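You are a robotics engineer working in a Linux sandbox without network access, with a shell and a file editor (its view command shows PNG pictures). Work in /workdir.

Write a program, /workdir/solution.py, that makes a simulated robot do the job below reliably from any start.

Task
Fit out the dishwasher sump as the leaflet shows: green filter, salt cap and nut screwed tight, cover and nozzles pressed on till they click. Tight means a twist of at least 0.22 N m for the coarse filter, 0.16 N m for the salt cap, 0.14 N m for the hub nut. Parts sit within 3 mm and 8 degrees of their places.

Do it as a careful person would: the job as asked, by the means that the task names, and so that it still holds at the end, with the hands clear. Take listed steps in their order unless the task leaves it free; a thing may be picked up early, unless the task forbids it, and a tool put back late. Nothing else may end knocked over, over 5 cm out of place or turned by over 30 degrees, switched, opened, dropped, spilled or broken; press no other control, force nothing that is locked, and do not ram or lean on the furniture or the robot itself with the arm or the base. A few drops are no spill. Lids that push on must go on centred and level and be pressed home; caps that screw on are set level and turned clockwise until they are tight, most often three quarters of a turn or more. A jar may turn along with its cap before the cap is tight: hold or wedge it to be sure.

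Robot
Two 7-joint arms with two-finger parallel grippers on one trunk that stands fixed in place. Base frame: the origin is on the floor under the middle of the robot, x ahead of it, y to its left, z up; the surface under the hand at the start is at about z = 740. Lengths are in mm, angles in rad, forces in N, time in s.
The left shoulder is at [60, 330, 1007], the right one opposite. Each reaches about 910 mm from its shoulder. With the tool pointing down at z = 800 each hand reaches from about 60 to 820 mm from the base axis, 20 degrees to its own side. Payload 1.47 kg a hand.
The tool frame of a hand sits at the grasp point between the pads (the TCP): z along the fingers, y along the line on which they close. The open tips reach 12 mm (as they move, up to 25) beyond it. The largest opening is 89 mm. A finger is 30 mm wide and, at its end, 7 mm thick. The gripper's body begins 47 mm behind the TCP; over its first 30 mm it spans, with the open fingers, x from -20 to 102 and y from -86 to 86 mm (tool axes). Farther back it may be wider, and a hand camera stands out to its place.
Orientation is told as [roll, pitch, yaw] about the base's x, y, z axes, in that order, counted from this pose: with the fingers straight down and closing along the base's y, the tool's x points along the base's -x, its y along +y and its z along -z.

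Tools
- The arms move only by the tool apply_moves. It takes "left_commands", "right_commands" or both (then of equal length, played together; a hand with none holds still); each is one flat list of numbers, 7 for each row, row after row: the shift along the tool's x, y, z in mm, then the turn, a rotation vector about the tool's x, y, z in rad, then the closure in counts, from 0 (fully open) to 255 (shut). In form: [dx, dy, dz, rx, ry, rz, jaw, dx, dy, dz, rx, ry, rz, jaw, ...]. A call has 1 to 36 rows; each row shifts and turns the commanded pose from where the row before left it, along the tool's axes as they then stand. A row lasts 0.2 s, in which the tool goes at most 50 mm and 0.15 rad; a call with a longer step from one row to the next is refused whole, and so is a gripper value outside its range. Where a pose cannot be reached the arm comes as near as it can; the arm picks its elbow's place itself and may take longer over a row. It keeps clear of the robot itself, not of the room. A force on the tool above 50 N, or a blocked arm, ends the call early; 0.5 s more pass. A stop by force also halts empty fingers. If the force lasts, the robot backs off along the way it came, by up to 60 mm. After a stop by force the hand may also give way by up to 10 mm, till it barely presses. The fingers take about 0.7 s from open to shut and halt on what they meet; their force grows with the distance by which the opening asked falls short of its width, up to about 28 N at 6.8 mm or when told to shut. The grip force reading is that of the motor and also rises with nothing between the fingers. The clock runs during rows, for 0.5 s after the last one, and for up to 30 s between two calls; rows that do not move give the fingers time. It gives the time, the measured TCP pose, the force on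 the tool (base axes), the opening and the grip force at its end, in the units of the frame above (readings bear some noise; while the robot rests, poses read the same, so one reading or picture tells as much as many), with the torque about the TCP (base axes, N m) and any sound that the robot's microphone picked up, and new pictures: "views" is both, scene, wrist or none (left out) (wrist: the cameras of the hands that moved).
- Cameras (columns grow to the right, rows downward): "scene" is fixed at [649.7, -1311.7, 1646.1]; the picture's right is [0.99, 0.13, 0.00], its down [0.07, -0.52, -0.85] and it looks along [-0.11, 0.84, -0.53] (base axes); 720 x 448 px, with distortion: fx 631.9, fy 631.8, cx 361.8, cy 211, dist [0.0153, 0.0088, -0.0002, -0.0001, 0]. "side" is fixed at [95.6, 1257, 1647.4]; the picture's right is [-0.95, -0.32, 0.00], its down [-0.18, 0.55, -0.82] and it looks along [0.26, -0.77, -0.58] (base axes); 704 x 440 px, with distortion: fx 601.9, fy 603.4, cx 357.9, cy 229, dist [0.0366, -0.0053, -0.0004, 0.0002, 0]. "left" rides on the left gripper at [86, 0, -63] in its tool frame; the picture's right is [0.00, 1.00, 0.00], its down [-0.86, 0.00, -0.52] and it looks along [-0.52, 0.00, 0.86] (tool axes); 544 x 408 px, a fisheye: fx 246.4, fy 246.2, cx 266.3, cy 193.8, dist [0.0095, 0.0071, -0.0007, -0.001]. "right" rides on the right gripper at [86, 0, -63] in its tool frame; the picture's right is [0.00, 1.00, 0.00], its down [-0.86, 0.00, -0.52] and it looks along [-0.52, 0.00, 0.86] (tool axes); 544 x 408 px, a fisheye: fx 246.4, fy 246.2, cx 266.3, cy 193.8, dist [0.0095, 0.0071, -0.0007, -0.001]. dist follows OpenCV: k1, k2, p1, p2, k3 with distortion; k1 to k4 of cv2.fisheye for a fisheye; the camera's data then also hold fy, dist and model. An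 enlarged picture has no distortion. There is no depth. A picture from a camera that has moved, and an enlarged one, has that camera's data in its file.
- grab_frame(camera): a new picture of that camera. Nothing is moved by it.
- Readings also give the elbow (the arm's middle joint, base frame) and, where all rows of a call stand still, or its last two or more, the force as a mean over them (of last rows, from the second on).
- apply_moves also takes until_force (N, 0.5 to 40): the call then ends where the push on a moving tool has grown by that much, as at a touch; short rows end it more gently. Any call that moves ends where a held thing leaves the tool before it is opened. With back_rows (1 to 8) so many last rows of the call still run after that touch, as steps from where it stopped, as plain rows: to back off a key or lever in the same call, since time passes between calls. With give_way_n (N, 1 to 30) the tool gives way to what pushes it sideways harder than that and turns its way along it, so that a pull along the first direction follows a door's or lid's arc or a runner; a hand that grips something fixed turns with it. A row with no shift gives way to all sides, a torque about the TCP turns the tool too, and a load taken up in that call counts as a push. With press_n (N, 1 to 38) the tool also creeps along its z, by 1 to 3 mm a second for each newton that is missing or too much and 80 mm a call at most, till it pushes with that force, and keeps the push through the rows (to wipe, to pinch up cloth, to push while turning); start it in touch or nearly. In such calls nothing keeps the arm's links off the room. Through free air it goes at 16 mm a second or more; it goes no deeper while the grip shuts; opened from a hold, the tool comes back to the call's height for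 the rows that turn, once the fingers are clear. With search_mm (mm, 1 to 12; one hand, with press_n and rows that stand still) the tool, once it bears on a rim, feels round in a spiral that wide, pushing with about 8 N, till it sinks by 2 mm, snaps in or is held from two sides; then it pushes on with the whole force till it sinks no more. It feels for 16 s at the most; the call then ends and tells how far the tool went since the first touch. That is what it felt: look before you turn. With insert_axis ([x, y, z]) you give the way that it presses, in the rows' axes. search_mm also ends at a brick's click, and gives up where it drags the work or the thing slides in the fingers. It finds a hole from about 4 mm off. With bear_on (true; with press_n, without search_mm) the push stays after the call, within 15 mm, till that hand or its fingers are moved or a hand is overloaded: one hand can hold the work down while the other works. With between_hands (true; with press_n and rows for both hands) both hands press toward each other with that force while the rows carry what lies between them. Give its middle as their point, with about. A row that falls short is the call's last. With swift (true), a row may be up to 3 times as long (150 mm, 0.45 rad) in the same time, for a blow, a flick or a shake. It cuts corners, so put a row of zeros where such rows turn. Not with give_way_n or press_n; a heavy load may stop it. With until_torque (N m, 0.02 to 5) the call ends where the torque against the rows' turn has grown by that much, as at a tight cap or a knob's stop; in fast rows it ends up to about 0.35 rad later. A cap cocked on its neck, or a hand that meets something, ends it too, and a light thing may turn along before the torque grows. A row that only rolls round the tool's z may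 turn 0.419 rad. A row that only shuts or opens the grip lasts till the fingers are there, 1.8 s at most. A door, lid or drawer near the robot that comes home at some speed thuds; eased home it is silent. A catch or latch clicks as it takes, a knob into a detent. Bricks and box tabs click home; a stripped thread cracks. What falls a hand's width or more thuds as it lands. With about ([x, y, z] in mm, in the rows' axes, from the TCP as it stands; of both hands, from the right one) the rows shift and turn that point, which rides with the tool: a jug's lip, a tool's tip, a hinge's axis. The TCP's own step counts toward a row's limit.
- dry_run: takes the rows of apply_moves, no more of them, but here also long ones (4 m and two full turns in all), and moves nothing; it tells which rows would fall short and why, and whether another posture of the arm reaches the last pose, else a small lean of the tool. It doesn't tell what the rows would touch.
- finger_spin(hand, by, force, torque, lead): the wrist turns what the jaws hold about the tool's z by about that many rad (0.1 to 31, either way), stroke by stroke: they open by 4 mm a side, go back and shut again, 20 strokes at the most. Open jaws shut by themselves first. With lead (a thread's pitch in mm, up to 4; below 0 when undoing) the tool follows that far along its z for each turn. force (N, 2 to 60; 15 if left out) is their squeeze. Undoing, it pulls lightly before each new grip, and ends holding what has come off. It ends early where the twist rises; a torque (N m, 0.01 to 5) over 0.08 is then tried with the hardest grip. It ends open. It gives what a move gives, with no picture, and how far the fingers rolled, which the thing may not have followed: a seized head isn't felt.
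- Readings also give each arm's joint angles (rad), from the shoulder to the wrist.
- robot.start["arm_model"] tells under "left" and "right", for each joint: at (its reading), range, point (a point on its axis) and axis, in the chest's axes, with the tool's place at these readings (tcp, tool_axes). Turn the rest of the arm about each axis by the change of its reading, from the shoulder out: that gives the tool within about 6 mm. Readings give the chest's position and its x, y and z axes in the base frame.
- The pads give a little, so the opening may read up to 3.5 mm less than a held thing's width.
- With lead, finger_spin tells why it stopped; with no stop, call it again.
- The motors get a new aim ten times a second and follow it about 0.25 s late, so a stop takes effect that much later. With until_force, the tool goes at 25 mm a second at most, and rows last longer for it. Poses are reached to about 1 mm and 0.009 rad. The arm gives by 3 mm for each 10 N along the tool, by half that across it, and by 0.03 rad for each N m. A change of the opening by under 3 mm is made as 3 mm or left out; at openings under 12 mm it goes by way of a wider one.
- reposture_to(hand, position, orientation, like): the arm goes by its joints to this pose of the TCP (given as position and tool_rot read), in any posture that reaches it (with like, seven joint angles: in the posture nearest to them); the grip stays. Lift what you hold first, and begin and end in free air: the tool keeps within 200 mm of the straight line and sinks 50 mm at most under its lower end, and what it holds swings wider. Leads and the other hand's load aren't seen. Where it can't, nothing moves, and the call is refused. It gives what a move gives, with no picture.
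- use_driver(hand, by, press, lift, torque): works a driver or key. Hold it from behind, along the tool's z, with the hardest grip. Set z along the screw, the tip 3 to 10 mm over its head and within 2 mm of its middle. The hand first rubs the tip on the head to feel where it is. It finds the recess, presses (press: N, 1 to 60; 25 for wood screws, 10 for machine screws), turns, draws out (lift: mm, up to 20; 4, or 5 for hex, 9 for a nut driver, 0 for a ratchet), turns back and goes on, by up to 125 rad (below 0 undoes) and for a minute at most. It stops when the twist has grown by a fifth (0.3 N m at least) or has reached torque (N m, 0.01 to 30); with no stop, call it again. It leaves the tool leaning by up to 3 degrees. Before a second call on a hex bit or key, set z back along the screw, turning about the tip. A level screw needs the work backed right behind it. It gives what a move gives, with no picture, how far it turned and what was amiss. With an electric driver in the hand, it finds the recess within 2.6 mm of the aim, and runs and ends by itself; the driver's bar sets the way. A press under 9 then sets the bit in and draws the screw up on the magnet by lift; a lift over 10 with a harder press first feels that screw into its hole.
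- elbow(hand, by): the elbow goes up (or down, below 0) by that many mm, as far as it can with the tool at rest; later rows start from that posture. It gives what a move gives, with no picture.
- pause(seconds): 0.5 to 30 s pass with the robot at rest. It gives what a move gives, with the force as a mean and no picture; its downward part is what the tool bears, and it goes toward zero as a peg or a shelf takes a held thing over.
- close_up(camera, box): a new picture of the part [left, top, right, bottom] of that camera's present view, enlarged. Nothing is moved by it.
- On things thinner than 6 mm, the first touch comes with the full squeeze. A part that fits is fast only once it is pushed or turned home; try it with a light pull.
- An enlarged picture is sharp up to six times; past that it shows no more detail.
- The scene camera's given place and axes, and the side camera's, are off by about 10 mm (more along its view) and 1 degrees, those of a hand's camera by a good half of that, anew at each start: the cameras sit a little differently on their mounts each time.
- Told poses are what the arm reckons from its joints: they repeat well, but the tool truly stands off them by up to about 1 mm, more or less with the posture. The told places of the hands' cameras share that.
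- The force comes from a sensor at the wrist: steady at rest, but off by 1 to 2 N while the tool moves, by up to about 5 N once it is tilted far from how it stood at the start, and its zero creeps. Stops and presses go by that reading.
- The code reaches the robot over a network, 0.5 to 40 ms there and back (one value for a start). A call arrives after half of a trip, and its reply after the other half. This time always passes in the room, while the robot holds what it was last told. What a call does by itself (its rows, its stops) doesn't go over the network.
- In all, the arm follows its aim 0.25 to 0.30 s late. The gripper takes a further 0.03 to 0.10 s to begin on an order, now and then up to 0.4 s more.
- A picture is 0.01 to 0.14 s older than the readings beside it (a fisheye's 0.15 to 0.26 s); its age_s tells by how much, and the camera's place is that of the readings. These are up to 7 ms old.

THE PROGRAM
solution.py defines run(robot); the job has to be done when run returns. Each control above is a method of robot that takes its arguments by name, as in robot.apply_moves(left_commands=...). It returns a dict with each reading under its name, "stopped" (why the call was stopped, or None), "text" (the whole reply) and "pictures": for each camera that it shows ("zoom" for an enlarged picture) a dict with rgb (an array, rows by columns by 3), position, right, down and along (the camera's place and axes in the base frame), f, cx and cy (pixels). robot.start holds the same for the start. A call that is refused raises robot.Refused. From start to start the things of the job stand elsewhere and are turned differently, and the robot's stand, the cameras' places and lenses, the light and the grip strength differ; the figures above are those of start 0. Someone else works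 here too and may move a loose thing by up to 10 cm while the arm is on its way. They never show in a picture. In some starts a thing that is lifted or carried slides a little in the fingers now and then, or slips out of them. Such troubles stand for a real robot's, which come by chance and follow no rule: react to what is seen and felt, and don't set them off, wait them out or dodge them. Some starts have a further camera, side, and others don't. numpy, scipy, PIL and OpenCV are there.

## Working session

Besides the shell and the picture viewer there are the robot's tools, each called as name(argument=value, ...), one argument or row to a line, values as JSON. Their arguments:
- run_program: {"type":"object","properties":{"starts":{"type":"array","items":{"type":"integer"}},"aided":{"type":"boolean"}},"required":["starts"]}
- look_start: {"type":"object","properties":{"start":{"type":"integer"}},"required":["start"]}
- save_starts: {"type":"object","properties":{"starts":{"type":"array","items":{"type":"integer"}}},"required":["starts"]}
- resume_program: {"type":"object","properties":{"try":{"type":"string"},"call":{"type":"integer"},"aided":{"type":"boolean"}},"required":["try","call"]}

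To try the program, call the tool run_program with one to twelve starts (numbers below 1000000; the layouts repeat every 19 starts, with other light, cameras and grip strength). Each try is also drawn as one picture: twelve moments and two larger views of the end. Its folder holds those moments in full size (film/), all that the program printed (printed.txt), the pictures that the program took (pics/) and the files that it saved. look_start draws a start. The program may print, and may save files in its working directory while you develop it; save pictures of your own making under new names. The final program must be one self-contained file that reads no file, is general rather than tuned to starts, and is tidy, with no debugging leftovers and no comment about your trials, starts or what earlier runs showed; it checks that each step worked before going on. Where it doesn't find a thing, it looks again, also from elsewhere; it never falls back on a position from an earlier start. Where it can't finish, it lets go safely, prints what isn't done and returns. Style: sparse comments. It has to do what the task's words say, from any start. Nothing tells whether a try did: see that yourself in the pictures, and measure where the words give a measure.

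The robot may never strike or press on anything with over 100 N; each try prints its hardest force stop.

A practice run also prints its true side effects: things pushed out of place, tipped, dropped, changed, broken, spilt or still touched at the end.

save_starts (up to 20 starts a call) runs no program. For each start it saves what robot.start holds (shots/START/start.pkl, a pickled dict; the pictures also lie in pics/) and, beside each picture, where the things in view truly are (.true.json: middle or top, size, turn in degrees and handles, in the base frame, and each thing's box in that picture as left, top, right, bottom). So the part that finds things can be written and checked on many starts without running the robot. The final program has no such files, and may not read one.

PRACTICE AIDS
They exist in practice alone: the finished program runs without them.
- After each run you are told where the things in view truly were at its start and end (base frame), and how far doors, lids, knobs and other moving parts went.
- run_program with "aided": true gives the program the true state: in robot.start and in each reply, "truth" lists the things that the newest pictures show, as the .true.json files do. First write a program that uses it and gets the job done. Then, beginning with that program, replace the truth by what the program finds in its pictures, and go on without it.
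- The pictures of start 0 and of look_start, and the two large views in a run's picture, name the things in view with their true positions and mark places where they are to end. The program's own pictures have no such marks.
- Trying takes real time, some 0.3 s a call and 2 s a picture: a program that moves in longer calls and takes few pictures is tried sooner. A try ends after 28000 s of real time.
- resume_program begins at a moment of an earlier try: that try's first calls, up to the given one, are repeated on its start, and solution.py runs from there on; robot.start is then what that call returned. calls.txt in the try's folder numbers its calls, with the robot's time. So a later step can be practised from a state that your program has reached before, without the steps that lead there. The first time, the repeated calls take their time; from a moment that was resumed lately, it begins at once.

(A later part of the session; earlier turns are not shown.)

```bash
cd /workdir; cat src/g_job.py
```

```text
# ---------------------------------------------------------------- the job

# where round its place a part is tried, in turn
NUDGES = [0 * Z] + [r * heading(k * TAU / 6 + r) for r in (1.2, 2.4) for k in range(6)]

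# how far a carried part, or a nozzle, is likely to have moved along and about the tool's axes
HELD = {False: ((0.3, 0.1, 2), (0.01, 0.05, 0.01)), True: ((1, 0.1, 0.3), (0.01, 0.03, 0.01))}


class Job(Cell):
    def seats(self, part, count):
        """The poses in which a part can be set on its place."""
        kind, sump = part.kind, self.the(SUMP)
        if kind in NOZZLES:
            arm = self.the(SPRAY_ARM)
            used = [thing.place.p[0] for thing in self.things if thing.base is arm]
            free = [x for x in NOZZLES[kind] if all(abs(x - other) > 10 for other in used)]
            frame = arm.pose if arm.base else sump.pose @ Pose(SPRAY_ARM.seat)
            sockets = [frame(x * X + kind.seat) for x in free[:2] if abs(x) == abs(free[0])]
            return [pose for socket in sockets for pose in turns_of(kind, Pose(socket), count)]
        pitch, turns = kind.thread[:2] if kind.thread else (0, 0)
        return turns_of(kind, (sump.pose @ Pose(kind.seat) + pitch * turns * Z).spun(TAU * turns), count)

    def setting(self, hand, terrain, part, hold, count=24):
        """The best stance in which the hand sets a part on its place, of so many turns of the part."""
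        stances = []
        for seat in self.seats(part, count):
            lead = STANDOFF * Z - 65 * unit((seat @ hold.tool).axis * [1, 1, 0]) if part.kind in NOZZLES else STANDOFF * Z
            stances.append(hold.on(seat, lead=lead))
        return self.choose(hand, terrain, stances)

    def settings(self, terrain, part):
        """(hold, stance at the seat) for the holds with which either hand can fit the part, cheapest first."""
        found = [(hold, self.setting(hand, terrain, part, hold))
                 for hand in self.hands for hold in upright_holds(part.kind, (0, 0.2, -0.2))]
        found = sorted((each for each in found if each[1]), key=lambda each: each[1].cost)
        return [each for each in found if each[1].slack > 0.2] or found

    def grasp(self, terrain, kind, pose, settings):
        """The best grasp from which a part at this pose goes straight to its place, or None."""
        if angle(pose.axis, Z) > 0.7 and kind not in NOZZLES:
            return None
        best, lead = None, 20 * (Z if lies(pose) else pose.axis)
        for hold, setting in settings:
            stances = [hold.on(each, setting.cost - hold.cost, lead) for each in turns_of(kind, pose)]
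            best = self.choose(setting.hand, terrain, stances, best.cost if best else np.inf) or best
        return best

    def clearings(self, terrain, kind, shoulders, near):
        """Flat, free points of the table and the boards that these shoulders reach with ease, the best first."""
        plain, inland, found = terrain.plain[::CELL, ::CELL], ndimage.binary_erosion(self.table, iterations=15), []
        for floor in (TABLE, TABLE + BOARD):
            room = CELL * ndimage.distance_transform_edt(inland & (np.abs(plain - floor) < 1.5)) - min(kind.shape.radius, 50)
            for cell in 10 * np.argwhere(room[::10, ::10] > 10):
                point = np.array([*(CORNER + CELL * cell), floor])
                strain = sum(max(0, abs(norm((point - shoulder)[:2]) - 460) - 140) for shoulder in shoulders)
                strain += max(0, 250 - norm((point - self.the(SUMP).pose([*TOWER, 0]))[:2]))
                found.append((strain / 25 - min(room[tuple(cell)], 55) / 12 + norm(point - near) / 400, point))
        points = []
        for _, point in sorted(found, key=lambda each: each[0]):
            if all(norm(point - other) > 45 for other in points):
                points.append(point)
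            if len(points) == 8:
                break
        return points

    def releases(self, hand, terrain, kind, hold, points):
        """The stances in which the hand can put a held part down at these points, cheapest first."""
        stances, lands = [], landing(kind, hold)
        for (rank, point), yaw in itertools.product(enumerate(points), np.arange(12) * TAU / 12) if lands else ():
            pose = Pose(point, turn(yaw * Z)) @ lands[1]
            under = pose(kind.shape.points)
            if terrain.height(under, 5).max() < point[2] + 2 and terrain.height(under).min() > point[2] - 2:
                stances.append(hold.on(pose + 1.0 * Z, lands[0] + 0.4 * rank, STANDOFF * Z))
        self.rate(hand, terrain, stances)
        return sorted((stance for stance in stances if stance.cost < np.inf), key=lambda stance: stance.cost)

    def detour(self, part, settings):
        """A grasp and a release that leave the part where, and the way up, it can be taken for fitting; or None."""
        kind, pose, terrain = part.kind, part.pose, self.terrain(part)
        if part.tilt < 0.7 and kind not in NOZZLES:
            holds = upright_holds(kind, (0, 0.2, -0.2, 0.4, -0.4, 0.6, -0.6))
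            stances = [hold.on(each, 0, 20 * pose.axis) for hold in holds for each in turns_of(kind, pose)]
        else:
            holds = lying_holds(kind, part.tilt if lies(pose) else np.pi * (part.tilt > 1)) if kind.waist else []
            skews = (0, 0.3, -0.3, 0.6, -0.6, 0.9, -0.9)[:7 if kind in NOZZLES else 3]
            stances = [hold.on(each.turned(turn(skew * Z), each(kind.waist[1] * Z)), 5 * abs(skew), 20 * Z)
                       for hold, each, skew in itertools.product(holds, turns_of(kind, pose, 4), skews) if abs(skew) < hold.gape / 13]
        room = self.undercut(part.centre, part)
        sidelong = [stance.sidelong(terrain, room, pose(kind.shape.points)) for stance in stances if isinstance(room, Undercut)]
        stances = [stance for stance in stances if stance.crowding(terrain) < np.inf] + [stance for stance in sidelong if stance]
        landings = {hold: landing(kind, hold) for hold in {stance.hold for stance in stances}}
        options = []
        for hand in self.hands:
            left = [stance for stance in stances if landings[stance.hold]]
            for _ in range(3):
                grasp = self.choose(hand, room, [stance.dearer(landings[stance.hold][0]) for stance in left])
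                if grasp:
                    options.append(grasp)
                    left = [stance for stance in left if norm(turn_of(stance.hold.tool.R @ grasp.hold.tool.R.T)) > 0.1]
        for grasp in sorted(options, key=lambda stance: stance.cost):
            shoulders = [grasp.hand.shoulder] + [setting.hand.shoulder for _, setting in settings[:1]]
            points = self.clearings(terrain, kind, shoulders, part.centre)
            for release in self.releases(grasp.hand, terrain, kind, grasp.hold, points)[:10]:
                tilt = min(kind.tilts, key=lambda tilt: abs(tilt - angle(release.part.axis, Z)))
                floor = float(terrain.height(release.part.p))
                rest = resting(kind.shape, tilt, bearing(release.part.axis), *release.part(kind.shape.centre)[:2], floor)
                rest = rest.spun(release.part.yaw - rest.yaw) if tilt == 0 else rest
                if not settings or tilt != kind.tilts[0] or self.grasp(terrain, kind, rest, settings):
                    return grasp, release

    def pick(self, part, grasp):
        hand, kind = grasp.hand, part.kind
        hand.set_jaws(grasp.width + grasp.gape)
        self.travel(hand, grasp.tool + (grasp.lead + 20 * Z), grasp.joints)
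        if hand.play(line(hand.aim, grasp.tool + grasp.lead, 5) + line(grasp.tool + grasp.lead, grasp.tool, 4), until_force=6):
            self.bumps.append(part.centre)
            raise Setback(f"the fingers met something beside the {kind.name}")
        self.bumps.clear()
        hand.rest()
        view = self.look(hand, part.centre, min(kind.shape.radius + 8, 90), part)
        pose, agreement = fit(kind.shape, part.pose, [view], (2,) + FINE, doubt((2, 2, 0.2), (0.005, 0.005, 0.03)))
        if len(view.edges(kind.shape, part.pose)[0]) < 30:
            pose = part.pose
        elif agreement < SEEN:
            raise Setback(f"the {kind.name} is no longer where it was")
        error = (grasp.tool.p + pose(kind.shape.centre) - part.centre - hand.pose.p) * [1, 1, 0]
        if norm(error) > 0.8:
            hand.move(hand.aim + error)
        hand.set_jaws(0)
        if abs(hand.width - grasp.width) > min(0.5 * grasp.width, 6):
            raise Setback(f"the fingers did not close on the {kind.name}")
        hand.load, hand.hold = part, Stance(pose.inv() @ hand.pose, hand.width, grasp.gape, leeway=1.5)
        part.put(pose)
        hand.go(hand.aim + grasp.lead, hand.aim + (grasp.lead + 15 * Z), pace=10)

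    def check_grip(self, hand, shift, twist):
        """Measures how the load sits in the fingers, given how far it may have moved along the tool's axes.

        True if it has slid much further than that.
        """
        kind, hold = hand.load.kind, hand.hold
        hand.rest()
        view = self.look(hand, hand.carried(kind.shape.centre), min(kind.shape.radius + 8, 90), hand.load)
        guess = view.tool @ hold.tool.inv()
        pose, agreement = fit(kind.shape, guess, [view], (2,) + FINE, doubt(shift, twist, view.tool.R))
        if agreement < max(SEEN, 0.8 * hold.agreement):
            pads = view.tool([0, 0, reach(hand.width) - 6])
            guesses = [guess.turned(turn(a * view.tool.R[:, 1]), pads) + -drop * Z for a in (0, -0.2, 0.2) for drop in (0, 3, 6, 10)]
            pose, agreement = max([(pose, agreement + 0.05)] + [
                fit(kind.shape, each, [view], (3, 2) + FINE, doubt((3, 0.3, 3), (0.02, 0.2, 0.02), view.tool.R)) for each in guesses],
                key=lambda each: each[1])
        if agreement < SEEN + 0.05:
            raise Setback(f"the {kind.name} has moved in the fingers")
        hold.tool, hold.agreement = pose.inv() @ view.tool, agreement
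        return norm(pose.p - guess.p) > 3 or angle(pose.axis, guess.axis) > 0.07

    def let_go(self, hand, base=None):
        part, pose = hand.load, hand.carried
        hand.load = None
        part.put(pose, base)
        hand.set_jaws(hand.hold.width + hand.hold.gape)
        hand.go(hand.aim + 30 * Z, pace=10)

    def put_down(self, hand, release):
        self.travel(hand, release.tool + release.lead, release.joints)
        hand.tare()
        hand.move(release.tool + -2.5 * Z, 3, until_force=4)
        hand.ease_off()
        self.let_go(hand)

    def unload(self, hand):
        part, terrain = hand.load, self.terrain(hand.load)
        points = self.clearings(terrain, part.kind, [hand.shoulder], hand.aim.p)
        releases = self.releases(hand, terrain, part.kind, hand.hold, points)
        if not releases:
            raise Setback(f"no place was found to put the {part.kind.name} down")
        self.put_down(hand, releases[0])

    def shift(self, part, settings=()):
        """Moves a loose part to a free place. False if no way to do that is found."""
        plan = self.detour(part, settings)
        if plan:
            self.pick(part, plan[0])
            self.put_down(plan[0].hand, plan[1])
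        return bool(plan)

    def bring_out(self, part):
        """Moves a part into the open if it would be hemmed in once the parts before it are on the sump."""
        kind, sump = part.kind, self.the(SUMP)
        earlier = [Thing(each, sump.pose @ Pose(each.seat)) for each in STEPS[:STEPS.index(kind)] if each not in NOZZLES]
        settings, later = self.settings(self.terrain(part), part), self.terrain(part, besides=earlier)
        grasp = self.grasp(later, kind, part.pose, settings)
        if (not grasp or grasp.crowding(later)) and self.study(self.nearest(part.centre), part):
            self.shift(part, settings)

    def drag(self, part):
        """Draws a part into the open with the shut fingertips pressed on its top. False if they can't get there."""
        terrain, points = self.terrain(part), part.pose(part.kind.shape.points)
        floor, tops = points[:, 2].min(), points[points[:, 2] > points[:, 2].max() - 0.6]
        tops += 3 * unit(tops.mean(0) - tops)
        ground = Terrain(self.others(part), TABLE * ndimage.binary_erosion(self.table, iterations=10).repeat(CELL, 0).repeat(CELL, 1))

        def hemmed(way):
            passed = ground.height(points + np.linspace(0.2, 1, 5)[:, None, None] * way) - floor
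            if ((passed > 3) & (passed < DECK - 10)).any() or np.median(passed, axis=1).min() < -10:
                return np.inf
            beside = sum(np.clip(terrain.height(points + way, margin) - floor, 0, DECK).mean() for margin in (5, 15, 50))
            return beside + norm(way) * (1 + np.clip(passed, 0, DECK).mean()) / 8

        tips = [(0, 0), (0, 12), (0, -12)] + [(lean, -PAD * np.sign(lean)) for lean in (0.3, -0.3, 0.6, -0.6)]
        touches = [Stance(pinch(0, top, tool_down(yaw, lean), offset, 0), 0, 0, 2 * abs(lean) + abs(offset) / 20)
                   for top in tops[::len(tops) // 12 + 1] for yaw in np.arange(16) * TAU / 16 for lean, offset in tips]
        touches = [touch for touch in touches if touch.crowding(terrain) < np.inf]
        ways = [r * heading(k * TAU / 16) for r in (12, 20, 30, 45, 65, 90) for k in range(16)]
        ways = sorted((way for way in ways if hemmed(way) < hemmed(0 * Z)),
                      key=lambda way: hemmed(way) + 20 * self.daring * self.dice.random())
        for way, hand in itertools.product(ways[:20], self.hands):
            stance = self.choose(hand, terrain, [Stance(touch.tool, 0, 0, touch.cost, way) for touch in touches])
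            if stance:
                break
        else:
            return False
        hand.set_jaws(0)
        self.travel(hand, stance.tool + STANDOFF * Z, stance.joints)
        hand.go(stance.tool + 5 * Z, pace=10)
        hand.tare()
        hand.sink(stance.tool.p[2], 3)
        steps = int(norm(way) / 4)
        for _ in range(steps):
            if norm(hand.felt[:2]) < 10 and hand.pose.p[2] > stance.tool.p[2] - 3:
                hand.bear(4, way / steps, 0)
        part.put(part.pose + (hand.pose.p - stance.tool.p) * [1, 1, 0])
        hand.go(hand.aim + STANDOFF * Z, pace=10)
        return True

    def dislodge(self, part, settings):
        """Shifts a part, if need be with the spray arm turned aside; or shifts a part that hems it in; or drags it out."""
        arm = self.the(SPRAY_ARM)
        if self.shift(part, settings):
            return
        if arm.base and norm((part.centre - arm.pose.p)[:2]) < 280:
            self.turn_arm(bearing(arm.base.pose.local(part.centre) - SPRAY_ARM.seat) + np.pi / 2, 0.2)
            if self.shift(part, settings):
                return
        gaps = {thing: np.linalg.norm(thing.pose(thing.kind.shape.points) - part.centre, axis=1).min() - part.kind.shape.radius
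                for thing in self.others(part) if thing.kind in STEPS and not thing.base}
< truncated lines 250-337 >
...k(f"the {kind.name} did not go onto its place")
        part.fast = kind.clicks and hand.clicks > clicks
        self.let_go(hand, sump)
        part.put(sump.pose @ seat, sump)

    def plug(self, hand):
        """Slides the held nozzle into its socket, which gives way if it is met head on, and presses it in."""
        part, arm = hand.load, self.the(SPRAY_ARM)
        planned = self.bring(hand, 0)
        seat = Pose(arm.pose.local(planned.p), turn((planned.yaw - arm.pose.yaw) * Z))
        views = [self.look(hand, arm.pose(seat([0, 0, 9])), 50, arm)]
        self.sight_arm(views, 0.2)
        upright = turn((arm.pose @ seat).yaw * Z)
        hand.go(Pose(arm.pose(seat.p), upright) @ hand.hold.tool + STANDOFF * Z, pace=20)
        hand.rest()
        views.append(self.look(hand, arm.pose(seat([0, 0, 9])), 28, arm))
        socket, agreement = fit(SOCKET, arm.pose @ seat, views, (2,) + FINE, doubt((3, 3, 0.7), 0.001))
        if agreement < SEEN:
            raise Setback("the socket was not seen")
        goal, outward = Pose(socket.p, upright) @ hand.hold.tool, unit((socket.p - arm.pose.p) * [1, 1, 0])
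        hand.go(goal + (18 * Z - 4 * outward), pace=10)
        hand.tare()
        hand.sink(goal.p[2] + 9, 2.5, 12)
        touch, clicks = hand.pose.p[2], hand.clicks
        for _ in range(5):
            if -hand.felt @ outward < 3 or touch - hand.pose.p[2] < 1:
                hand.bear(4.5, 1.4 * outward, 0)
        hand.sink(touch - 9, 8)
        if touch - hand.pose.p[2] < 2.5:
            raise Setback(f"the {part.kind.name} did not find its socket")
        if hand.clicks == clicks:
            hand.sink(touch - 9, 18, 7)
        hand.ease_off()
        part.fast = hand.clicks > clicks
        arm.put(arm.pose.spun(wrap(bearing(hand.carried.p - arm.pose.p) - bearing(outward))), arm.base)
        self.let_go(hand, arm)
        part.put(arm.pose @ seat, arm)

    def inspect(self, part, play):
        """Makes sure that a part sits level on its place, at most `play` above it. If not, it counts as loose again."""
        kind, base, radius, views = part.kind, part.base, part.kind.shape.radius, []
        hand = min(self.hands, key=lambda hand: norm(hand.aim.p - part.centre))
        for _ in range(2):
            seen = [unit(part.centre - view.camera.p) for view in views]
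            self.go_see(hand, part.centre, 145 + 1.1 * radius, lambda tool, ray: sum(unlike(ray, other) for other in seen), part)
            if kind in NOZZLES:
                self.sight_arm([self.look(hand, part.centre, 60, base, part)], 0.3)
            else:
                self.sight_sump(hand, part.centre)
            if part.fast and kind.clicks:
                return
            views.append(self.look(hand, part.centre, radius + 20, part))
            seat = base.pose @ Pose([*part.place.p[:2], kind.seat[2]], part.place.R)
            spins = np.arange(0, TAU / kind.folds, 0.3) if kind is IMPELLER else [0]
            pose, agreement = max((fit(kind.shape, seat.spun(a) + rise * Z, views, (2,) + FINE, doubt((0.6, 0.6, 3), (0.05, 0.05, 0.2)))
                                   for a in spins for rise in np.arange(0, play, 3)), key=lambda each: each[1])
            off = seat.local(pose.p)
            if agreement > SEEN and norm(off[:2]) < 2.2 and -3 < off[2] < play and angle(pose.axis, seat.axis) < 0.08:
                part.put(seat.spun(pose.yaw - seat.yaw) + max(off[2], 0) * Z, base)
                return
        part.put(part.pose, base if part.fast else None)
        raise Setback(f"the {kind.name} does not sit on its place")

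    def either(self, terrain, holds, *poses):
        """The best stance in which either hand takes a thing at the first of these poses, and can go on to the last."""
        options = []
        for hand in self.hands:
            first, last = ([hold.on(pose, lead=STANDOFF * Z) for hold in holds] for pose in (poses[0], poses[-1]))
            self.rate(hand, terrain, first + last)
            options += [(a.cost + b.cost, a) for a, b in zip(first, last)
                        if a.cost + b.cost < np.inf and hand.chain.slack(hand.chain.near([b.tool], a.joints))[0] > 0.1]
        if not options:
            raise Setback("neither hand reaches the work")
        return min(options, key=lambda each: each[0])[1]

    def press_home(self, part):
        """Pushes a part that sits on its place down with the shut fingers till it clicks."""
        holds = [Stance(pinch(0, part.kind.height * Z, tool_down(yaw), 0, 0), 0) for yaw in np.arange(12) * TAU / 12]
        stance = self.either(self.terrain(part), holds, Pose(part.pose.p))
        hand = stance.hand
        hand.set_jaws(0)
        self.travel(hand, stance.tool + stance.lead, stance.joints)
        hand.go(stance.tool + 8 * Z, pace=10)
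        hand.tare()
        clicks = hand.clicks
        hand.sink(stance.tool.p[2], 33, 24)
        hand.ease_off()
        part.fast = hand.clicks > clicks
        hand.go(stance.tool + stance.lead, pace=10)

    def screw(self, part):
        """Turns a cap that sits on its thread clockwise, stroke by stroke, till it is tight."""
        kind, sump = part.kind, self.the(SUMP)
        pitch, turns, needed, given = kind.thread
        hold, terrain = upright_holds(kind, [0])[0], self.terrain(part)
        hold.gape, hold.cost = 52 if kind.folds else 12, 0
        strokes = []
        for hand in self.hands:
            stances = [hold.on(part.pose.spun(-a), lead=STANDOFF * Z) for a in np.arange(48) * TAU / 48]
            free = [stance.crowding(terrain) < np.inf for stance in stances]
            self.rate(hand, terrain, stances)
            for k, stance in enumerate(stances):
                if stance.cost < np.inf:
                    run = next((n for n in range(48) if not free[(k + n) % 48]), 48) - 1
                    room = 2.85 - hand.chain.sense * stance.joints[6]
                    strokes.append((min(run * TAU / 48, room, 5.0), stance))
        if not strokes:
            raise Setback(f"the {kind.name} is out of reach")
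        sweep, stance = max(strokes, key=lambda each: each[0] - 0.5 * each[1].cost)
        hand = stance.hand
        hand.set_jaws(hold.width + hold.gape)
        self.travel(hand, stance.tool + stance.lead, stance.joints)
        hand.rest()
        self.sight_sump(hand, part.pose.p)
        first = stance.part.yaw

        def grip_at(a):
            return Pose(part.pose.p, turn((first - a) * Z)) @ hold.tool

        if hand.move(grip_at(0), 4, until_force=6):
            raise Setback(f"the fingers met the {kind.name}")
        turned = skip = done = 0.0
        for _ in range(int(TAU * (turns + 1) / min(sweep, 1.8)) + 3):
            now, skip = skip + done, (first - part.pose.yaw + 0.02) % np.pi - 0.02 if kind.folds else 0
            hand.go(*(grip_at(a) for a in np.linspace(now, skip, int(abs(now - skip) / 0.13) + 2)[1:]))
            hand.set_jaws(0)
            if abs(hand.width - hold.width + 1) > 3:
                raise Setback(f"the fingers did not close on the {kind.name}")
            bare, done, stopped = hand.twist, 0.0, None
            while not stopped and done < sweep - skip - 0.02:
                ahead = TAU * turns - 0.5 - turned - done
                by = min(sweep - skip - done, ahead if ahead > 0.05 else 1.0)
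                before = hand.pose
                steps = np.linspace(0, by, int(by / (0.14 if ahead > 0.05 else 0.04)) + 2)[1:]
                stopped = hand.play([hand.aim.spun(a) + -pitch * a / TAU * Z for a in steps], until_torque=0.6 * needed)
                done += (turn_of(before.R.T @ hand.pose.R)[2]) % TAU if stopped else by
            for _ in range(18 if stopped else 0):
                if hand.twist - bare > given:
                    break
                hand.play([hand.aim.spun(a) for a in np.array([1, 2, 3]) * (0.008 if kind.folds else 0.011)])
            strain = hand.twist
            hand.set_jaws(hold.width + hold.gape)
            turned += done
            drop = min(pitch * done / TAU, max(0, part.place.p[2] - kind.seat[2]))
            part.put(part.pose.spun(-done) + -drop * Z, sump)
            if stopped and strain - hand.twist > 1.25 * needed:
                print(f"The {kind.name} is tight at {strain - hand.twist:.2f} N m.")
                part.fast = True
                hand.go(hand.aim + 30 * Z, pace=10)
                return
        raise Setback(f"the {kind.name} did not get tight")

    def regain(self):
        """Finds the sump anew, and the spray arm on it."""
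        sump, arm = self.the(SUMP), self.the(SPRAY_ARM)
        views = self.circle(self.nearest(sump.centre), sump.centre, 190, 320, sump, arm)
        pose, agreement = fit(SUMP.shape, sump.pose, views, (6, 4, 3, 2) + FINE[:-2], doubt((10, 10, 0.4), (0.001, 0.001, 0.1)))
        if agreement < SEEN:
            pose = self.find_fixture(self.survey(), SUMP)
        sump.put(Pose(pose.p, turn(pose.yaw * Z)))
        if arm.base:
            self.sight_arm(views, np.pi / 2)

    def turn_arm(self, goal, limit):
        """Turns the spray arm on its hub till it lies at this angle to the sump."""
        arm, sump = self.the(SPRAY_ARM), self.the(SUMP)
        holds = [Stance(pinch(width, np.array([x, 0, 4]), tool_down(yaw), 0, 0), width, 14, (115 - abs(x)) / 40)
                 for x, width in ((115, 30.7), (-115, 30.7), (75, 36.7), (-75, 36.7)) for yaw in (0, np.pi)]
        for _ in range(7):
            self.regain()
            error = np.clip(wrap(sump.pose.yaw + goal - arm.pose.yaw, np.pi), -0.7, 0.7)
            if abs(error) < limit:
                return
            terrain = self.terrain(arm, *(thing for thing in self.things if thing.base is arm))
            level = Pose(arm.pose.p, turn(arm.pose.yaw * Z))
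            grasp = self.either(terrain, holds, level, level.spun(error))
            hand = grasp.hand
            hand.set_jaws(grasp.width + grasp.gape)
            self.travel(hand, grasp.tool + grasp.lead, grasp.joints)
            if hand.move(grasp.tool, 4, until_force=5):
                raise Setback("the fingers met the spray arm")
            hand.set_jaws(0)
            hand.play([grasp.tool.turned(turn(a * Z), level.p) for a in np.linspace(0, error, int(abs(error) / 0.03) + 2)[1:]])
            hand.set_jaws(grasp.width + grasp.gape)
            hand.go(hand.aim + STANDOFF * Z, pace=10)
            arm.put(arm.pose.spun(error), sump)
        raise Setback("the spray arm would not stay as it was turned")

    def look_on_place(self, part):
        """Finds out whether a part that got away over its place has dropped onto it."""
        kind, radius = part.kind, part.kind.shape.radius
        seat = min(self.seats(part, 1), key=lambda seat: norm(seat.p - part.centre))
        if norm((seat.p - part.centre)[:2]) < 50:
            views = self.circle(self.nearest(seat.p), seat(kind.shape.centre), radius + 18, 145 + 1.1 * radius, part)
            spins = np.arange(0, TAU / kind.folds, 0.3) if kind in (IMPELLER, COARSE_FILTER) else [0]
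            guesses = [seat.spun(a) + rise * Z for a in spins for rise in (0, 4, 8)]
            pose, score = best_fit(kind, guesses, views, doubt((1, 1, 3), (0.05, 0.05, 0.2)), 0.3)
            if score > (0.35 if kind is SPRAY_ARM else 0.72):
                part.put(seat.spun(pose.yaw - seat.yaw), self.the(SPRAY_ARM if kind in NOZZLES else SUMP))

    def fit_part(self, part):
        kind = part.kind
        if part.lost:
            self.look_on_place(part)
        if not part.base:
            (self.plug if kind in NOZZLES else self.insert)(self.take(part))
        if (kind.thread or kind.clicks) and not part.fast:
            self.inspect(part, 12 if kind.thread else 9)
            (self.screw if kind.thread else self.press_home)(part)
        self.inspect(part, 2.7)

    def withdraw(self):
        """Gets the hands off the work and empty."""
        for hand in self.hands:
            if hand.load and hand.load.lost:
                hand.load.place, hand.load = Pose([*hand.carried.p[:2], TABLE]), None
            if hand.aim.p[2] < TABLE + 200:
                if not hand.load and hand.jaw > 250 and hand.width > 1:
                    hand.set_jaws(hand.width + 10)
                hand.move(hand.aim + 40 * Z, 10)
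            if hand.load:
                self.unload(hand)

    def persist(self, step, *arguments, attempts=8):
        for attempt in range(attempts):
            try:
                self.daring = 0.5 * attempt
                if self.upset:
                    self.withdraw()
                if self.upset and self.unknown == TABLE:
                    self.regain()
                self.upset = False
                return step(*arguments)
            except Setback as setback:
                trouble, self.upset = setback, True
                print(f"Setback: {setback}.")
        raise trouble

    def retire(self):
        self.withdraw()
        for hand in self.hands:
            self.park(hand)

    def get_bearings(self):
        self.things, self.unknown = [], FURNITURE
        for hand in self.hands:
            self.park(hand)
        atlas = self.survey()
        self.table = atlas.table()
        rear = atlas.xs > atlas.xs[self.table.any(1).argmax()] + 380
        furnished = rear[:, None] & ~ndimage.binary_dilation(self.table, iterations=8)
        self.room = np.where(furnished, FURNITURE, TABLE).repeat(CELL, 0).repeat(CELL, 1)
        for kind in FIXTURES[:2]:
            self.things.append(Thing(kind, self.find_fixture(atlas, kind)))
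        self.unknown = TABLE + 75
        for hand in self.hands:
            self.calibrate(hand)
        atlas = Atlas(atlas.views)
        for kind in FIXTURES[2:]:
            self.things.append(Thing(kind, self.find_fixture(atlas, kind)))
        self.find_parts(atlas)
        self.unknown = TABLE

    def do(self, kind):
        sump = self.the(SUMP)
        loose = [thing for thing in self.things if thing.kind in STEPS and not thing.base]
        for part in loose if kind in (STEPS[0], SPRAY_ARM) else ():
            beside = np.abs(sump.pose.local(part.centre)[:2]) - [149, 90]
            if part.kind is not kind and not part.lost and norm(np.maximum(beside, 0)) < 100:
                with contextlib.suppress(Setback):
                    self.persist(self.bring_out, part, attempts=2)
        self.persist(self.fit_part, min(loose, key=lambda part: (part.kind is not kind, part.lost, norm(part.centre - sump.centre))))


def run(robot):
    job, left = Job(robot), list(STEPS)
    try:
        job.persist(job.get_bearings, attempts=3)
        while left:
            job.do(left[0])
            left.pop(0)
        job.persist(job.turn_arm, 0, 0.012)
    except Setback as setback:
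        print(f"Gave up: {setback}. Not done: {', '.join(kind.name for kind in left) or 'lining up the spray arm'}.")
    try:
        job.persist(job.retire, attempts=3)
    except Setback:
        print("The hands could not be drawn back.")
```

```bash
cd /workdir; grep -v "       \. [rl] " runs/067_start184/log.txt | cut -c1-150 | sed -n 20,140p
```

```text
1022 1536.6 > survey 
1080 1602.2 < survey  cpu 5.0
1080 1602.2     fit#11 spot teal nozzle v [19, 18, 17] score 1.12 [ 625.02 -360.1   756.5 ] tilt 94.6>-2 yaw 173.8 moved [ 1.97 -0.57 -1.38] [ 0.4   4
1080 1602.2     fit#12 spot teal nozzle v [16, 19, 18] score 1.11 [ 520.64 -349.88  756.78] tilt 88.0>-84 yaw -85.6 moved [-2.15 -2.81  0.17] [ -1.54 
1080 1602.2     fit#13 spot teal nozzle v [22, 21, 20] score 0.96 [ 436.46 -134.18  737.54] tilt 33.5>-38 yaw -51.0 moved [ 3.26 -3.92 -2.28] [-28.41 
1080 1602.2     fit#14 spot teal nozzle v [22, 13, 21] score 0.51 [459.15  -4.88 744.42] tilt 19.0>-46 yaw 1.1 moved [3.65 0.54 5.82] [ 10.01 -76.29 -
1080 1602.2     fit#15 spot teal nozzle v [19, 18] score 0.00 [ 514.73 -303.25  760.09] tilt 121.6>-8 yaw 178.2 moved [-5.99 -0.54 -2.66] [-0.95 31.71
1080 1602.2     fit#16 spot teal nozzle v [19, 18, 17] score 0.91 [ 637.37 -357.75  742.38] tilt 14.4>-55 yaw -90.0 moved [-7.06 -2.01 -3.96] [-63.6  
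1080 1602.2     fit#17 spot teal nozzle v [20, 19, 22] score 0.00 [ 464.57 -303.36  758.86] tilt 93.9>-1 yaw -166.1 moved [1.54 0.39 1.11] [-1.02  3.9
1080 1602.2     fit#18 spot teal nozzle v [19, 18, 23] score 0.00 [ 615.11 -259.08  765.04] tilt 130.3>-3 yaw 174.9 moved [-2.52  0.54  0.93] [ 2.45 4
1080 1602.2     fit#19 spot teal nozzle v [20, 22, 21] score 0.00 [ 463.47 -214.81  756.93] tilt 92.6>5 yaw -178.9 moved [ 0.41  2.18 -0.56] [0.07 2.6
1080 1602.2     fit#20 spot teal nozzle v [19, 22, 18] score 0.00 [ 516.34 -257.3   763.31] tilt 128.3>-16 yaw 148.7 moved [-5.36  0.37 -0.51] [ 14.69
1080 1602.2     fit#21 spot teal nozzle v [16, 19, 18] score 0.87 [ 510.43 -365.51  738.82] tilt 40.2>0 yaw 87.0 moved [-12.47   2.55  -9.77] [ 79.83 
1080 1602.2     fit#22 spot teal nozzle v [22, 19, 18] score 0.00 [ 513.93 -211.8   758.37] tilt 99.3>-14 yaw -118.5 moved [-1.53 -0.39 -0.4 ] [-30.35
1080 1602.2     fit#23 spot teal nozzle v [22, 13, 23] score 0.53 [540.42 -25.04 810.18] tilt 68.3>8 yaw -7.4 moved [0.53 0.44 3.43] [ -4.28 -22.08   
1080 1602.2     fit#24 spot teal nozzle v [22, 13, 23] score 0.40 [559.36 -66.47 811.34] tilt 86.8>112 yaw 131.4 moved [-0.7  -0.26  1.14] [  3.89  -1
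1080 1602.2 > study right teal nozzle
1086 1619.5     fit#25 pin_down teal nozzle v [24, 25] score 1.07 [ 625.69 -360.05  757.65] tilt 90.2>-2 yaw 109.3 moved [0.72 0.18 1.99] [-0.06 -4.44
1086 1619.5 < study False cpu 0.8
1086 1619.5 > study right teal nozzle
1092 1626.4     fit#26 pin_down teal nozzle v [26, 27] score 1.07 [ 520.44 -349.69  757.59] tilt 89.9>-82 yaw -128.5 moved [0.04 0.21 0.43] [1.94 0.24
1092 1626.4 < study False cpu 0.8
1092 1626.4 > study right teal nozzle
1102 1637.5     fit#27 pin_down teal nozzle v [28, 29] score 0.65 [ 433.12 -134.04  765.01] tilt 139.3>-23 yaw 150.7 moved [-1.55  1.09  9.95] [69.08 
1102 1637.5     fit#28 pin_down teal nozzle v [28, 29] score 0.66 [ 427.62 -136.69  758.1 ] tilt 92.7>1 yaw 174.8 moved [-2.65  1.39 10.87] [29.34 53.
1102 1637.5     fit#29 pin_down teal nozzle v [28, 29] score 0.58 [ 450.72 -139.8   749.48] tilt 69.1>169 yaw 174.0 moved [-0.64  0.07  6.69] [  36.83
1102 1637.5     fit#30 pin_down teal nozzle v [28, 29] score 0.63 [ 427.14 -137.12  759.26] tilt 95.3>3 yaw 100.8 moved [ 4.82 -1.67 -8.59] [32.73  5.
1102 1637.5     fit#31 pin_down teal nozzle v [28, 29] score 0.76 [ 429.51 -137.63  754.34] tilt 108.9>-7 yaw 151.8 moved [ 1.22 -2.44 -6.83] [ 7.59 1
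1102 1637.5 < study False cpu 3.1
1102 1637.5   ! SETBACK in search the teal nozzle was not found
1102 1637.5 > withdraw 
1103 1641.6 > regain 
1109 1656.1     fit#32 regain sump v [30, 31] score 0.33 [595.72  -3.52 739.94] tilt 0.0>-91 yaw 14.8 moved [-0.12 -0.06  0.15] [ 0.02 -0.    0.38]
1109 1656.1     fit#33 sight_arm spray arm v [30, 31] score 0.49 [583.88  43.14 844.54] tilt 1.3>-78 yaw -165.3 moved [ 0.47  0.08 -0.41] [ 1.28  0.27
1109 1656.1 > look_on_place teal nozzle
1109 1656.1 > settings  teal nozzle
1109 1656.1 < settings  cpu 0.5
1109 1656.1 > search teal nozzle
1115 1665.0     fit#34 spot teal nozzle v [33, 32] score 0.00 [ 464.17 -298.93  753.85] tilt 85.0>-9 yaw -58.8 moved [-1.   -6.64 -2.19] [-6.3  -4.54 
1115 1665.0     fit#35 spot teal nozzle v [33, 32] score 0.00 [ 513.6  -258.27  756.39] tilt 96.7>11 yaw -128.5 moved [ 0.3 -0.1 -1.9] [-6.26  6.13 11
1115 1665.0     fit#36 spot teal nozzle v [33, 32] score 0.00 [ 467.88 -252.19  763.29] tilt 127.7>-23 yaw 175.5 moved [-8.14 -1.64 -0.43] [ -3.53  39
1115 1665.0 > survey 
1173 1745.6 < survey  cpu 4.8
1173 1745.6     fit#37 spot teal nozzle v [47, 46, 45] score 0.99 [ 624.83 -361.06  750.51] tilt 89.9>-1 yaw 57.0 moved [ 1.82 -1.3  -6.47] [ 0.2  -0.
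1173 1745.6     fit#38 spot teal nozzle v [47, 46, 44] score 1.02 [ 520.35 -350.11  755.91] tilt 86.5>-85 yaw -110.3 moved [-2.78 -3.06 -0.41] [ -3.94
1173 1745.6     fit#39 spot teal nozzle v [50, 49, 41] score 0.48 [454.81  -7.   744.42] tilt 18.5>-48 yaw -90.0 moved [-0.87  0.38  5.86] [-63.22 -51
1173 1745.6     fit#40 spot teal nozzle v [50, 49, 48] score 0.97 [ 438.83 -135.41  735.95] tilt 23.9>-41 yaw -34.9 moved [ 4.19 -4.34 -2.99] [-18.79 
1173 1745.6     fit#41 spot teal nozzle v [47, 46, 45] score 0.89 [ 637.11 -364.7   742.49] tilt 19.5>63 yaw 176.3 moved [-7.23 -3.42 -4.13] [125.25  
1173 1745.6     fit#42 spot teal nozzle v [47, 46, 44] score 0.00 [ 515.93 -304.54  764.61] tilt 122.6>1 yaw -179.7 moved [-4.81 -0.32  1.69] [ 0.18 3
1173 1745.6     fit#43 spot teal nozzle v [47, 46, 51] score 0.00 [ 615.21 -259.17  765.51] tilt 132.4>-1 yaw -178.7 moved [-2.67  0.66  1.1 ] [-1.14 
1173 1745.6     fit#44 spot teal nozzle v [48, 50, 49] score 0.00 [ 462.47 -215.78  758.76] tilt 103.0>6 yaw -131.5 moved [-0.86  1.26 -0.72] [-12.41 
1173 1745.6     fit#45 spot teal nozzle v [50, 47, 46] score 0.00 [ 511.04 -217.81  752.84] tilt 96.1>6 yaw -179.0 moved [-0.08 -0.72 -5.33] [0.2  6.1
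1173 1745.6     fit#46 spot teal nozzle v [48, 47, 50] score 0.00 [ 464.88 -302.07  759.12] tilt 93.4>-10 yaw -111.1 moved [ 1.69 -0.03  1.47] [-16.74
1173 1745.6     fit#47 spot teal nozzle v [47, 50, 46] score 0.00 [ 511.21 -261.8   753.46] tilt 96.8>1 yaw -175.9 moved [ 0.13 -1.59 -4.84] [-0.42  6
1173 1745.6     fit#48 spot teal nozzle v [48, 50, 47] score 0.00 [ 463.52 -259.86  755.66] tilt 91.2>6 yaw 102.3 moved [ 0.46 -0.7  -1.57] [10.43  1.
1173 1745.6     fit#49 spot teal nozzle v [50, 51] score 0.61 [542.17 -26.34 813.78] tilt 62.0>10 yaw 2.3 moved [-0.26 -0.69  7.98] [ -1.04 -28.22   8
1173 1745.6     fit#50 spot teal nozzle v [50, 51] score 0.60 [540.33 -13.04 808.21] tilt 93.7>-81 yaw 162.0 moved [ 0.01  4.11 -3.46] [ -3.41   8.25 
1173 1745.6     fit#51 spot teal nozzle v [50, 51] score 0.23 [576.48 -49.8  801.23] tilt 52.6>165 yaw -170.1 moved [ 2.05 -1.47 -3.05] [ 56.92  15.1 
1173 1745.6 > study right teal nozzle
1179 1765.5     fit#52 pin_down teal nozzle v [52, 53] score 1.12 [ 520.58 -349.41  757.48] tilt 90.0>-82 yaw -172.0 moved [0.9  0.76 0.89] [3.49 0.51
1179 1765.5 < study False cpu 0.8
1179 1765.5 > study right teal nozzle
1185 1774.4     fit#53 pin_down teal nozzle v [54, 55] score 0.44 [ 625.64 -357.36  752.4 ] tilt 79.6>-11 yaw -5.1 moved [0.44 1.88 3.86] [ -0.24 -10.
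1185 1774.4     fit#54 pin_down teal nozzle v [54, 55] score 0.44 [ 625.64 -357.36  752.4 ] tilt 79.6>-11 yaw -5.1 moved [0.44 1.88 3.86] [ -0.24 -10.
1185 1774.4     fit#55 pin_down teal nozzle v [54, 55] score 0.44 [ 625.64 -357.36  752.4 ] tilt 79.6>-11 yaw -5.1 moved [0.44 1.88 3.86] [ -0.24 -10.
1185 1774.4     fit#56 pin_down teal nozzle v [54, 55] score 0.37 [ 643.63 -352.43  771.73] tilt 85.2>167 yaw 169.1 moved [-0.75  1.23 -1.01] [  7.03 
1185 1774.4     fit#57 pin_down teal nozzle v [54, 55] score 1.07 [ 625.57 -359.87  757.61] tilt 90.3>-2 yaw 95.9 moved [ 0.31 -0.89  3.17] [ 1.93 10.
1185 1774.4 < study False cpu 2.7
1185 1774.4 > study right teal nozzle
1195 1787.1     fit#58 pin_down teal nozzle v [56, 57] score 0.32 [ 438.27 -150.23  761.84] tilt 89.3>68 yaw 4.7 moved [ 0.23 -1.7  15.96] [-24.04  70
1195 1787.1     fit#59 pin_down teal nozzle v [56, 57] score 0.25 [ 439.34 -147.92  760.54] tilt 68.3>63 yaw 72.3 moved [ 1.78 -0.46 18.59] [-11.48  4
1195 1787.1     fit#60 pin_down teal nozzle v [56, 57] score 0.32 [ 437.79 -150.5   762.17] tilt 91.3>65 yaw -111.6 moved [ 0.25 -2.19 15.91] [-21.42 
1195 1787.1     fit#61 pin_down teal nozzle v [56, 57] score 0.46 [ 434.67 -142.85  752.89] tilt 62.6>46 yaw 35.7 moved [ 2.58 -2.87 -8.89] [  6.46 -2
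1195 1787.1     fit#62 pin_down teal nozzle v [56, 57] score 0.48 [ 429.75 -145.47  749.52] tilt 77.4>32 yaw -33.6 moved [-2.54 -4.04 -6.03] [-24.33  
1195 1787.1 < study False cpu 3.3
1195 1787.1   ! SETBACK in search the teal nozzle was not found
1195 1787.1 > withdraw 
1196 1791.4 > regain 
1202 1802.3     fit#63 regain sump v [58, 59] score 0.34 [595.67  -3.44 739.66] tilt 0.0>-81 yaw 14.8 moved [-0.04  0.02 -0.29] [ 0.04  0.01 -0.02]
1202 1802.3     fit#64 sight_arm spray arm v [58, 59] score 0.49 [583.81  43.25 844.41] tilt 1.2>-77 yaw -165.3 moved [ 0.44  0.11 -0.25] [1.21 0.28 0
1202 1802.3 > look_on_place teal nozzle
1202 1802.3 > settings  teal nozzle
1202 1802.3 < settings  cpu 0.4
1202 1802.3 > search teal nozzle
1208 1810.7     fit#65 spot teal nozzle v [60] score 0.91 [464.22   2.5  734.73] tilt 41.9>-92 yaw -1.5 moved [ 1.97 17.16 -6.07] [ 31.82 -86.59 -33.8
1208 1810.7     fit#66 spot teal nozzle v [60] score 0.30 [465.66 -32.35 740.84] tilt 67.7>75 yaw 57.5 moved [ 0.22  9.5  -3.98] [  8.75 -23.44  73.  
1208 1810.7     fit#67 spot teal nozzle v [61] score 0.00 [ 470.51 -283.29  766.  ] tilt 85.5>-23 yaw -88.3 moved [2.6  8.41 9.87] [-10.44  -2.49 -23.
1208 1810.7 > study right teal nozzle
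1217 1826.3     fit#68 pin_down teal nozzle v [62, 63] score 1.11 [453.91  -2.14 749.14] tilt 89.7>-23 yaw -91.8 moved [ 0.09 -1.53  6.28] [-14.72  89
1217 1826.3     fit#69 settle teal nozzle v [62, 63] score 0.68 [453.88  -2.13 749.21] tilt 90.0>-23 yaw -110.2 moved [-0.02  0.01  0.21] [-0.01 -0.03
1217 1826.3 < study True cpu 1.1
1217 1826.3 < search None cpu 3.2
1217 1826.3 > settings  teal nozzle
1217 1826.3 < settings  cpu 0.4
1217 1826.3 > dislodge teal nozzle 
1217 1826.3 > detour teal nozzle 
1217 1826.3 > turn_arm -1.4371821104902933 0.2
1217 1826.3 > regain 
1223 1839.3     fit#70 regain sump v [64, 65] score 0.37 [595.63  -3.6  739.7 ] tilt 0.1>-145 yaw 14.7 moved [-0.11 -0.2   0.04] [ 0.03 -0.04 -0.12]
1223 1839.3     fit#71 sight_arm spray arm v [64, 65] score 0.47 [583.8   43.07 844.32] tilt 1.4>-78 yaw -165.3 moved [ 0.37  0.05 -0.38] [1.32 0.28 0
1231 1859.9 > regain 
1238 1868.8     fit#72 regain sump v [66, 67] score 0.33 [595.44  -3.55 739.75] tilt 0.1>-90 yaw 14.7 moved [-0.19 -0.06  0.06] [0.07 0.   0.06]
1238 1868.8     fit#73 sight_arm spray arm v [66, 67] score 0.49 [582.87  43.04 845.26] tilt 1.2>70 yaw 154.6 moved [-0.3   0.32  0.5 ] [-1.17  0.42 -
1246 1886.8 > regain 
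1253 1900.6     fit#74 regain sump v [68, 69] score 0.46 [595.69  -3.45 739.97] tilt 0.1>-54 yaw 14.8 moved [0.31 0.03 0.22] [0.05 0.03 0.05]
1253 1900.6     fit#75 sight_arm spray arm v [68, 69] score 0.47 [584.01  44.03 844.37] tilt 0.7>35 yaw 114.8 moved [ 0.64  1.12 -0.61] [-0.4   0.57  
1253 1900.6     fit#76 sight_arm spray arm v [68, 69] score 0.41 [583.17  43.64 844.94] tilt 2.0>23 yaw 115.2 moved [-0.02  0.79 -0.04] [-0.84  1.83 -
1253 1900.6 < turn_arm None cpu 5.0
1253 1900.6 > detour teal nozzle 
1253 1900.6 < detour <left cost 10.0 [456.88  -9.3  767.45] tilt 60.2>-168 yaw -168.2 w 18+12 q [ 1.02  0.54 -0.    2.19 -1.66  0.96  2.66]> <left cos
1253 1900.6 > pick teal nozzle <left cost 10.0 [456.88  -9.3  767.45] tilt 60.2>-168 yaw -168.2 w 18+12 q [ 1.02  0.54 -0.    2.19 -1.66  0.96  2.66]>
1262 1922.4     fit#77 pick teal nozzle v [70] score 0.82 [454.39  -3.05 749.38] tilt 90.0>-22 yaw -111.7 moved [ 0.55 -0.83  0.17] [0.01 0.03 0.46]
1265 1926.0 > put_down left <left cost 4.0 [543.58 326.2  776.24] tilt 60.1>60 yaw 60.0 w 18+12 q [-0.31  0.94  0.    1.39  0.63  1.69 -2.63]>
1274 1942.2 < dislodge None cpu 11.5
1274 1942.2 > settings  teal nozzle
1274 1942.2 < settings  cpu 0.4
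1274 1942.2 > study left teal nozzle
1282 1952.2     fit#78 pin_down teal nozzle v [71, 72] score 1.10 [550.78 322.91 757.14] tilt 89.8>-147 yaw 134.0 moved [-0.05 -1.81 -0.02] [0.03 0.11
1282 1952.2     fit#79 settle teal nozzle v [71, 72] score 0.75 [550.79 322.91 757.16] tilt 89.9>-147 yaw 126.3 moved [0.01 0.   0.17] [-0.03  0.05 -0
1282 1952.2 < study True cpu 0.7
1282 1952.2 > settings  teal nozzle
```

```bash
cd /workdir; sed -n 248,340p src/g_job.py
```

```text
        gaps = {thing: np.linalg.norm(thing.pose(thing.kind.shape.points) - part.centre, axis=1).min() - part.kind.shape.radius
                for thing in self.others(part) if thing.kind in STEPS and not thing.base}
        for thing in sorted(gaps, key=gaps.get):
            if gaps[thing] < 70 and self.study(self.nearest(thing.centre), thing) and self.shift(thing):
                return
        if not self.drag(part):
            self.bumps.clear()
            raise Setback(f"no way was found to take the {part.kind.name}")

    def present(self, nozzle):
        """Turns the spray arm if that makes the nozzle's socket much easier to reach."""
        arm, costs = self.the(SPRAY_ARM), {}
        now = arm.place
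        for by in (0, 0.3, -0.3, 0.6, -0.6, 0.9, -0.9, 1.2, -1.2):
            arm.place = now.spun(by)
            settings = self.settings(self.terrain(nozzle), nozzle)
            costs[by] = settings[0][1].cost + abs(by) + 2 * bool(by) if settings else np.inf
            if costs[0] < 3:
                break
        arm.place, by = now, min(costs, key=costs.get)
        if by:
            self.turn_arm(now.yaw + by, 0.1)

    def take(self, part):
        """Gets the part into a hand that can fit it, by way of a free place if need be."""
        for _ in range(5):
            if part.kind in NOZZLES:
                self.present(part)
            if part.lost or not self.study(self.nearest(part.centre), part):
                self.search(part)
            terrain = self.terrain(part)
            settings = self.settings(terrain, part)
            if not settings:
                raise Setback(f"the place of the {part.kind.name} is out of reach")
            grasp = self.grasp(terrain, part.kind, part.pose, settings)
            if grasp:
                self.pick(part, grasp)
                self.check_grip(grasp.hand, (0.05, 0.7, 2) if lies(part.pose) else (1, 1, 0.3), 0.05)
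                return grasp.hand
            self.dislodge(part, settings)
        raise Setback(f"the {part.kind.name} would not stay as it was put")

    def sight_sump(self, hand, point):
        sump = self.the(SUMP)
        view = self.look(hand, (point + sump.pose([0, 0, DECK])) / 2, 115, sump)
        pose, agreement = fit(SUMP.shape, sump.pose, [view], (2.5, 2) + FINE[:-2], doubt((3, 3, 0.4), (0.001, 0.001, 0.03)))
        if agreement < SEEN:
            raise Setback("the sump is no longer where it was")
        sump.put(Pose(pose.p, turn(pose.yaw * Z)))

    def sight_arm(self, views, span):
        """Finds how the spray arm has turned, within `span`, and tipped on its hub."""
        arm, sump = self.the(SPRAY_ARM), self.the(SUMP)
        level = Pose(sump.pose(SPRAY_ARM.seat), turn(arm.pose.yaw * Z))
        fits = [fit(SPRAY_ARM.shape, level.spun(a), views, (3, 2) + FINE[:-2], doubt(0.5, (0.01, 0.01, 0.1)))
                for a in np.linspace(-span, span, 2 * int(span / 0.06) + 1)]
        pose, agreement = max(fits, key=lambda each: each[1])
        if agreement < SEEN:
            raise Setback("the spray arm was not seen")
        arm.put(pose, sump)

    def bring(self, hand, over):
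        """Carries the load to this height over its place and measures the grip there. Gives its seat."""
        part = hand.load
        for _ in range(3):
            setting = self.setting(hand, self.terrain(part), part, hand.hold, 72)
            if not setting:
                break
            self.travel(hand, setting.tool + setting.lead + over * Z, setting.joints)
            if not self.check_grip(hand, *HELD[part.kind in NOZZLES]):
                return setting.part
        raise Setback(f"the {part.kind.name} can't be fitted with this grip")

    def insert(self, hand):
        """Lowers the load onto its place on the sump, feeling round it if need be, and lets go."""
        part, kind, sump = hand.load, hand.load.kind, self.the(SUMP)
        entry = kind.entry - (kind.thread[0] * kind.thread[1] if kind.thread else 0)
        seat = sump.pose.inv() @ self.bring(hand, entry - 8)
        self.sight_sump(hand, sump.pose(seat.p))
        goal, clicks = sump.pose @ seat @ hand.hold.tool, hand.clicks
        hand.go(goal + (entry + 8) * Z, pace=10)
        hand.tare()
        for nudge in NUDGES[:1 if kind.clicks else None]:
            hand.move(goal + (nudge + (entry + 4) * Z), 10)
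            hand.sink(goal.p[2], 21 if kind.clicks else 5)
            hand.ease_off()
            if hand.pose.p[2] - goal.p[2] < (8.5 if kind.clicks else np.clip(entry - 3, 3.5, 6)):
                break
        else:
            raise Setback(f"the {kind.name} did not go onto its place")
        part.fast = kind.clicks and hand.clicks > clicks
        self.let_go(hand, sump)
        part.put(sump.pose @ seat, sump)
```

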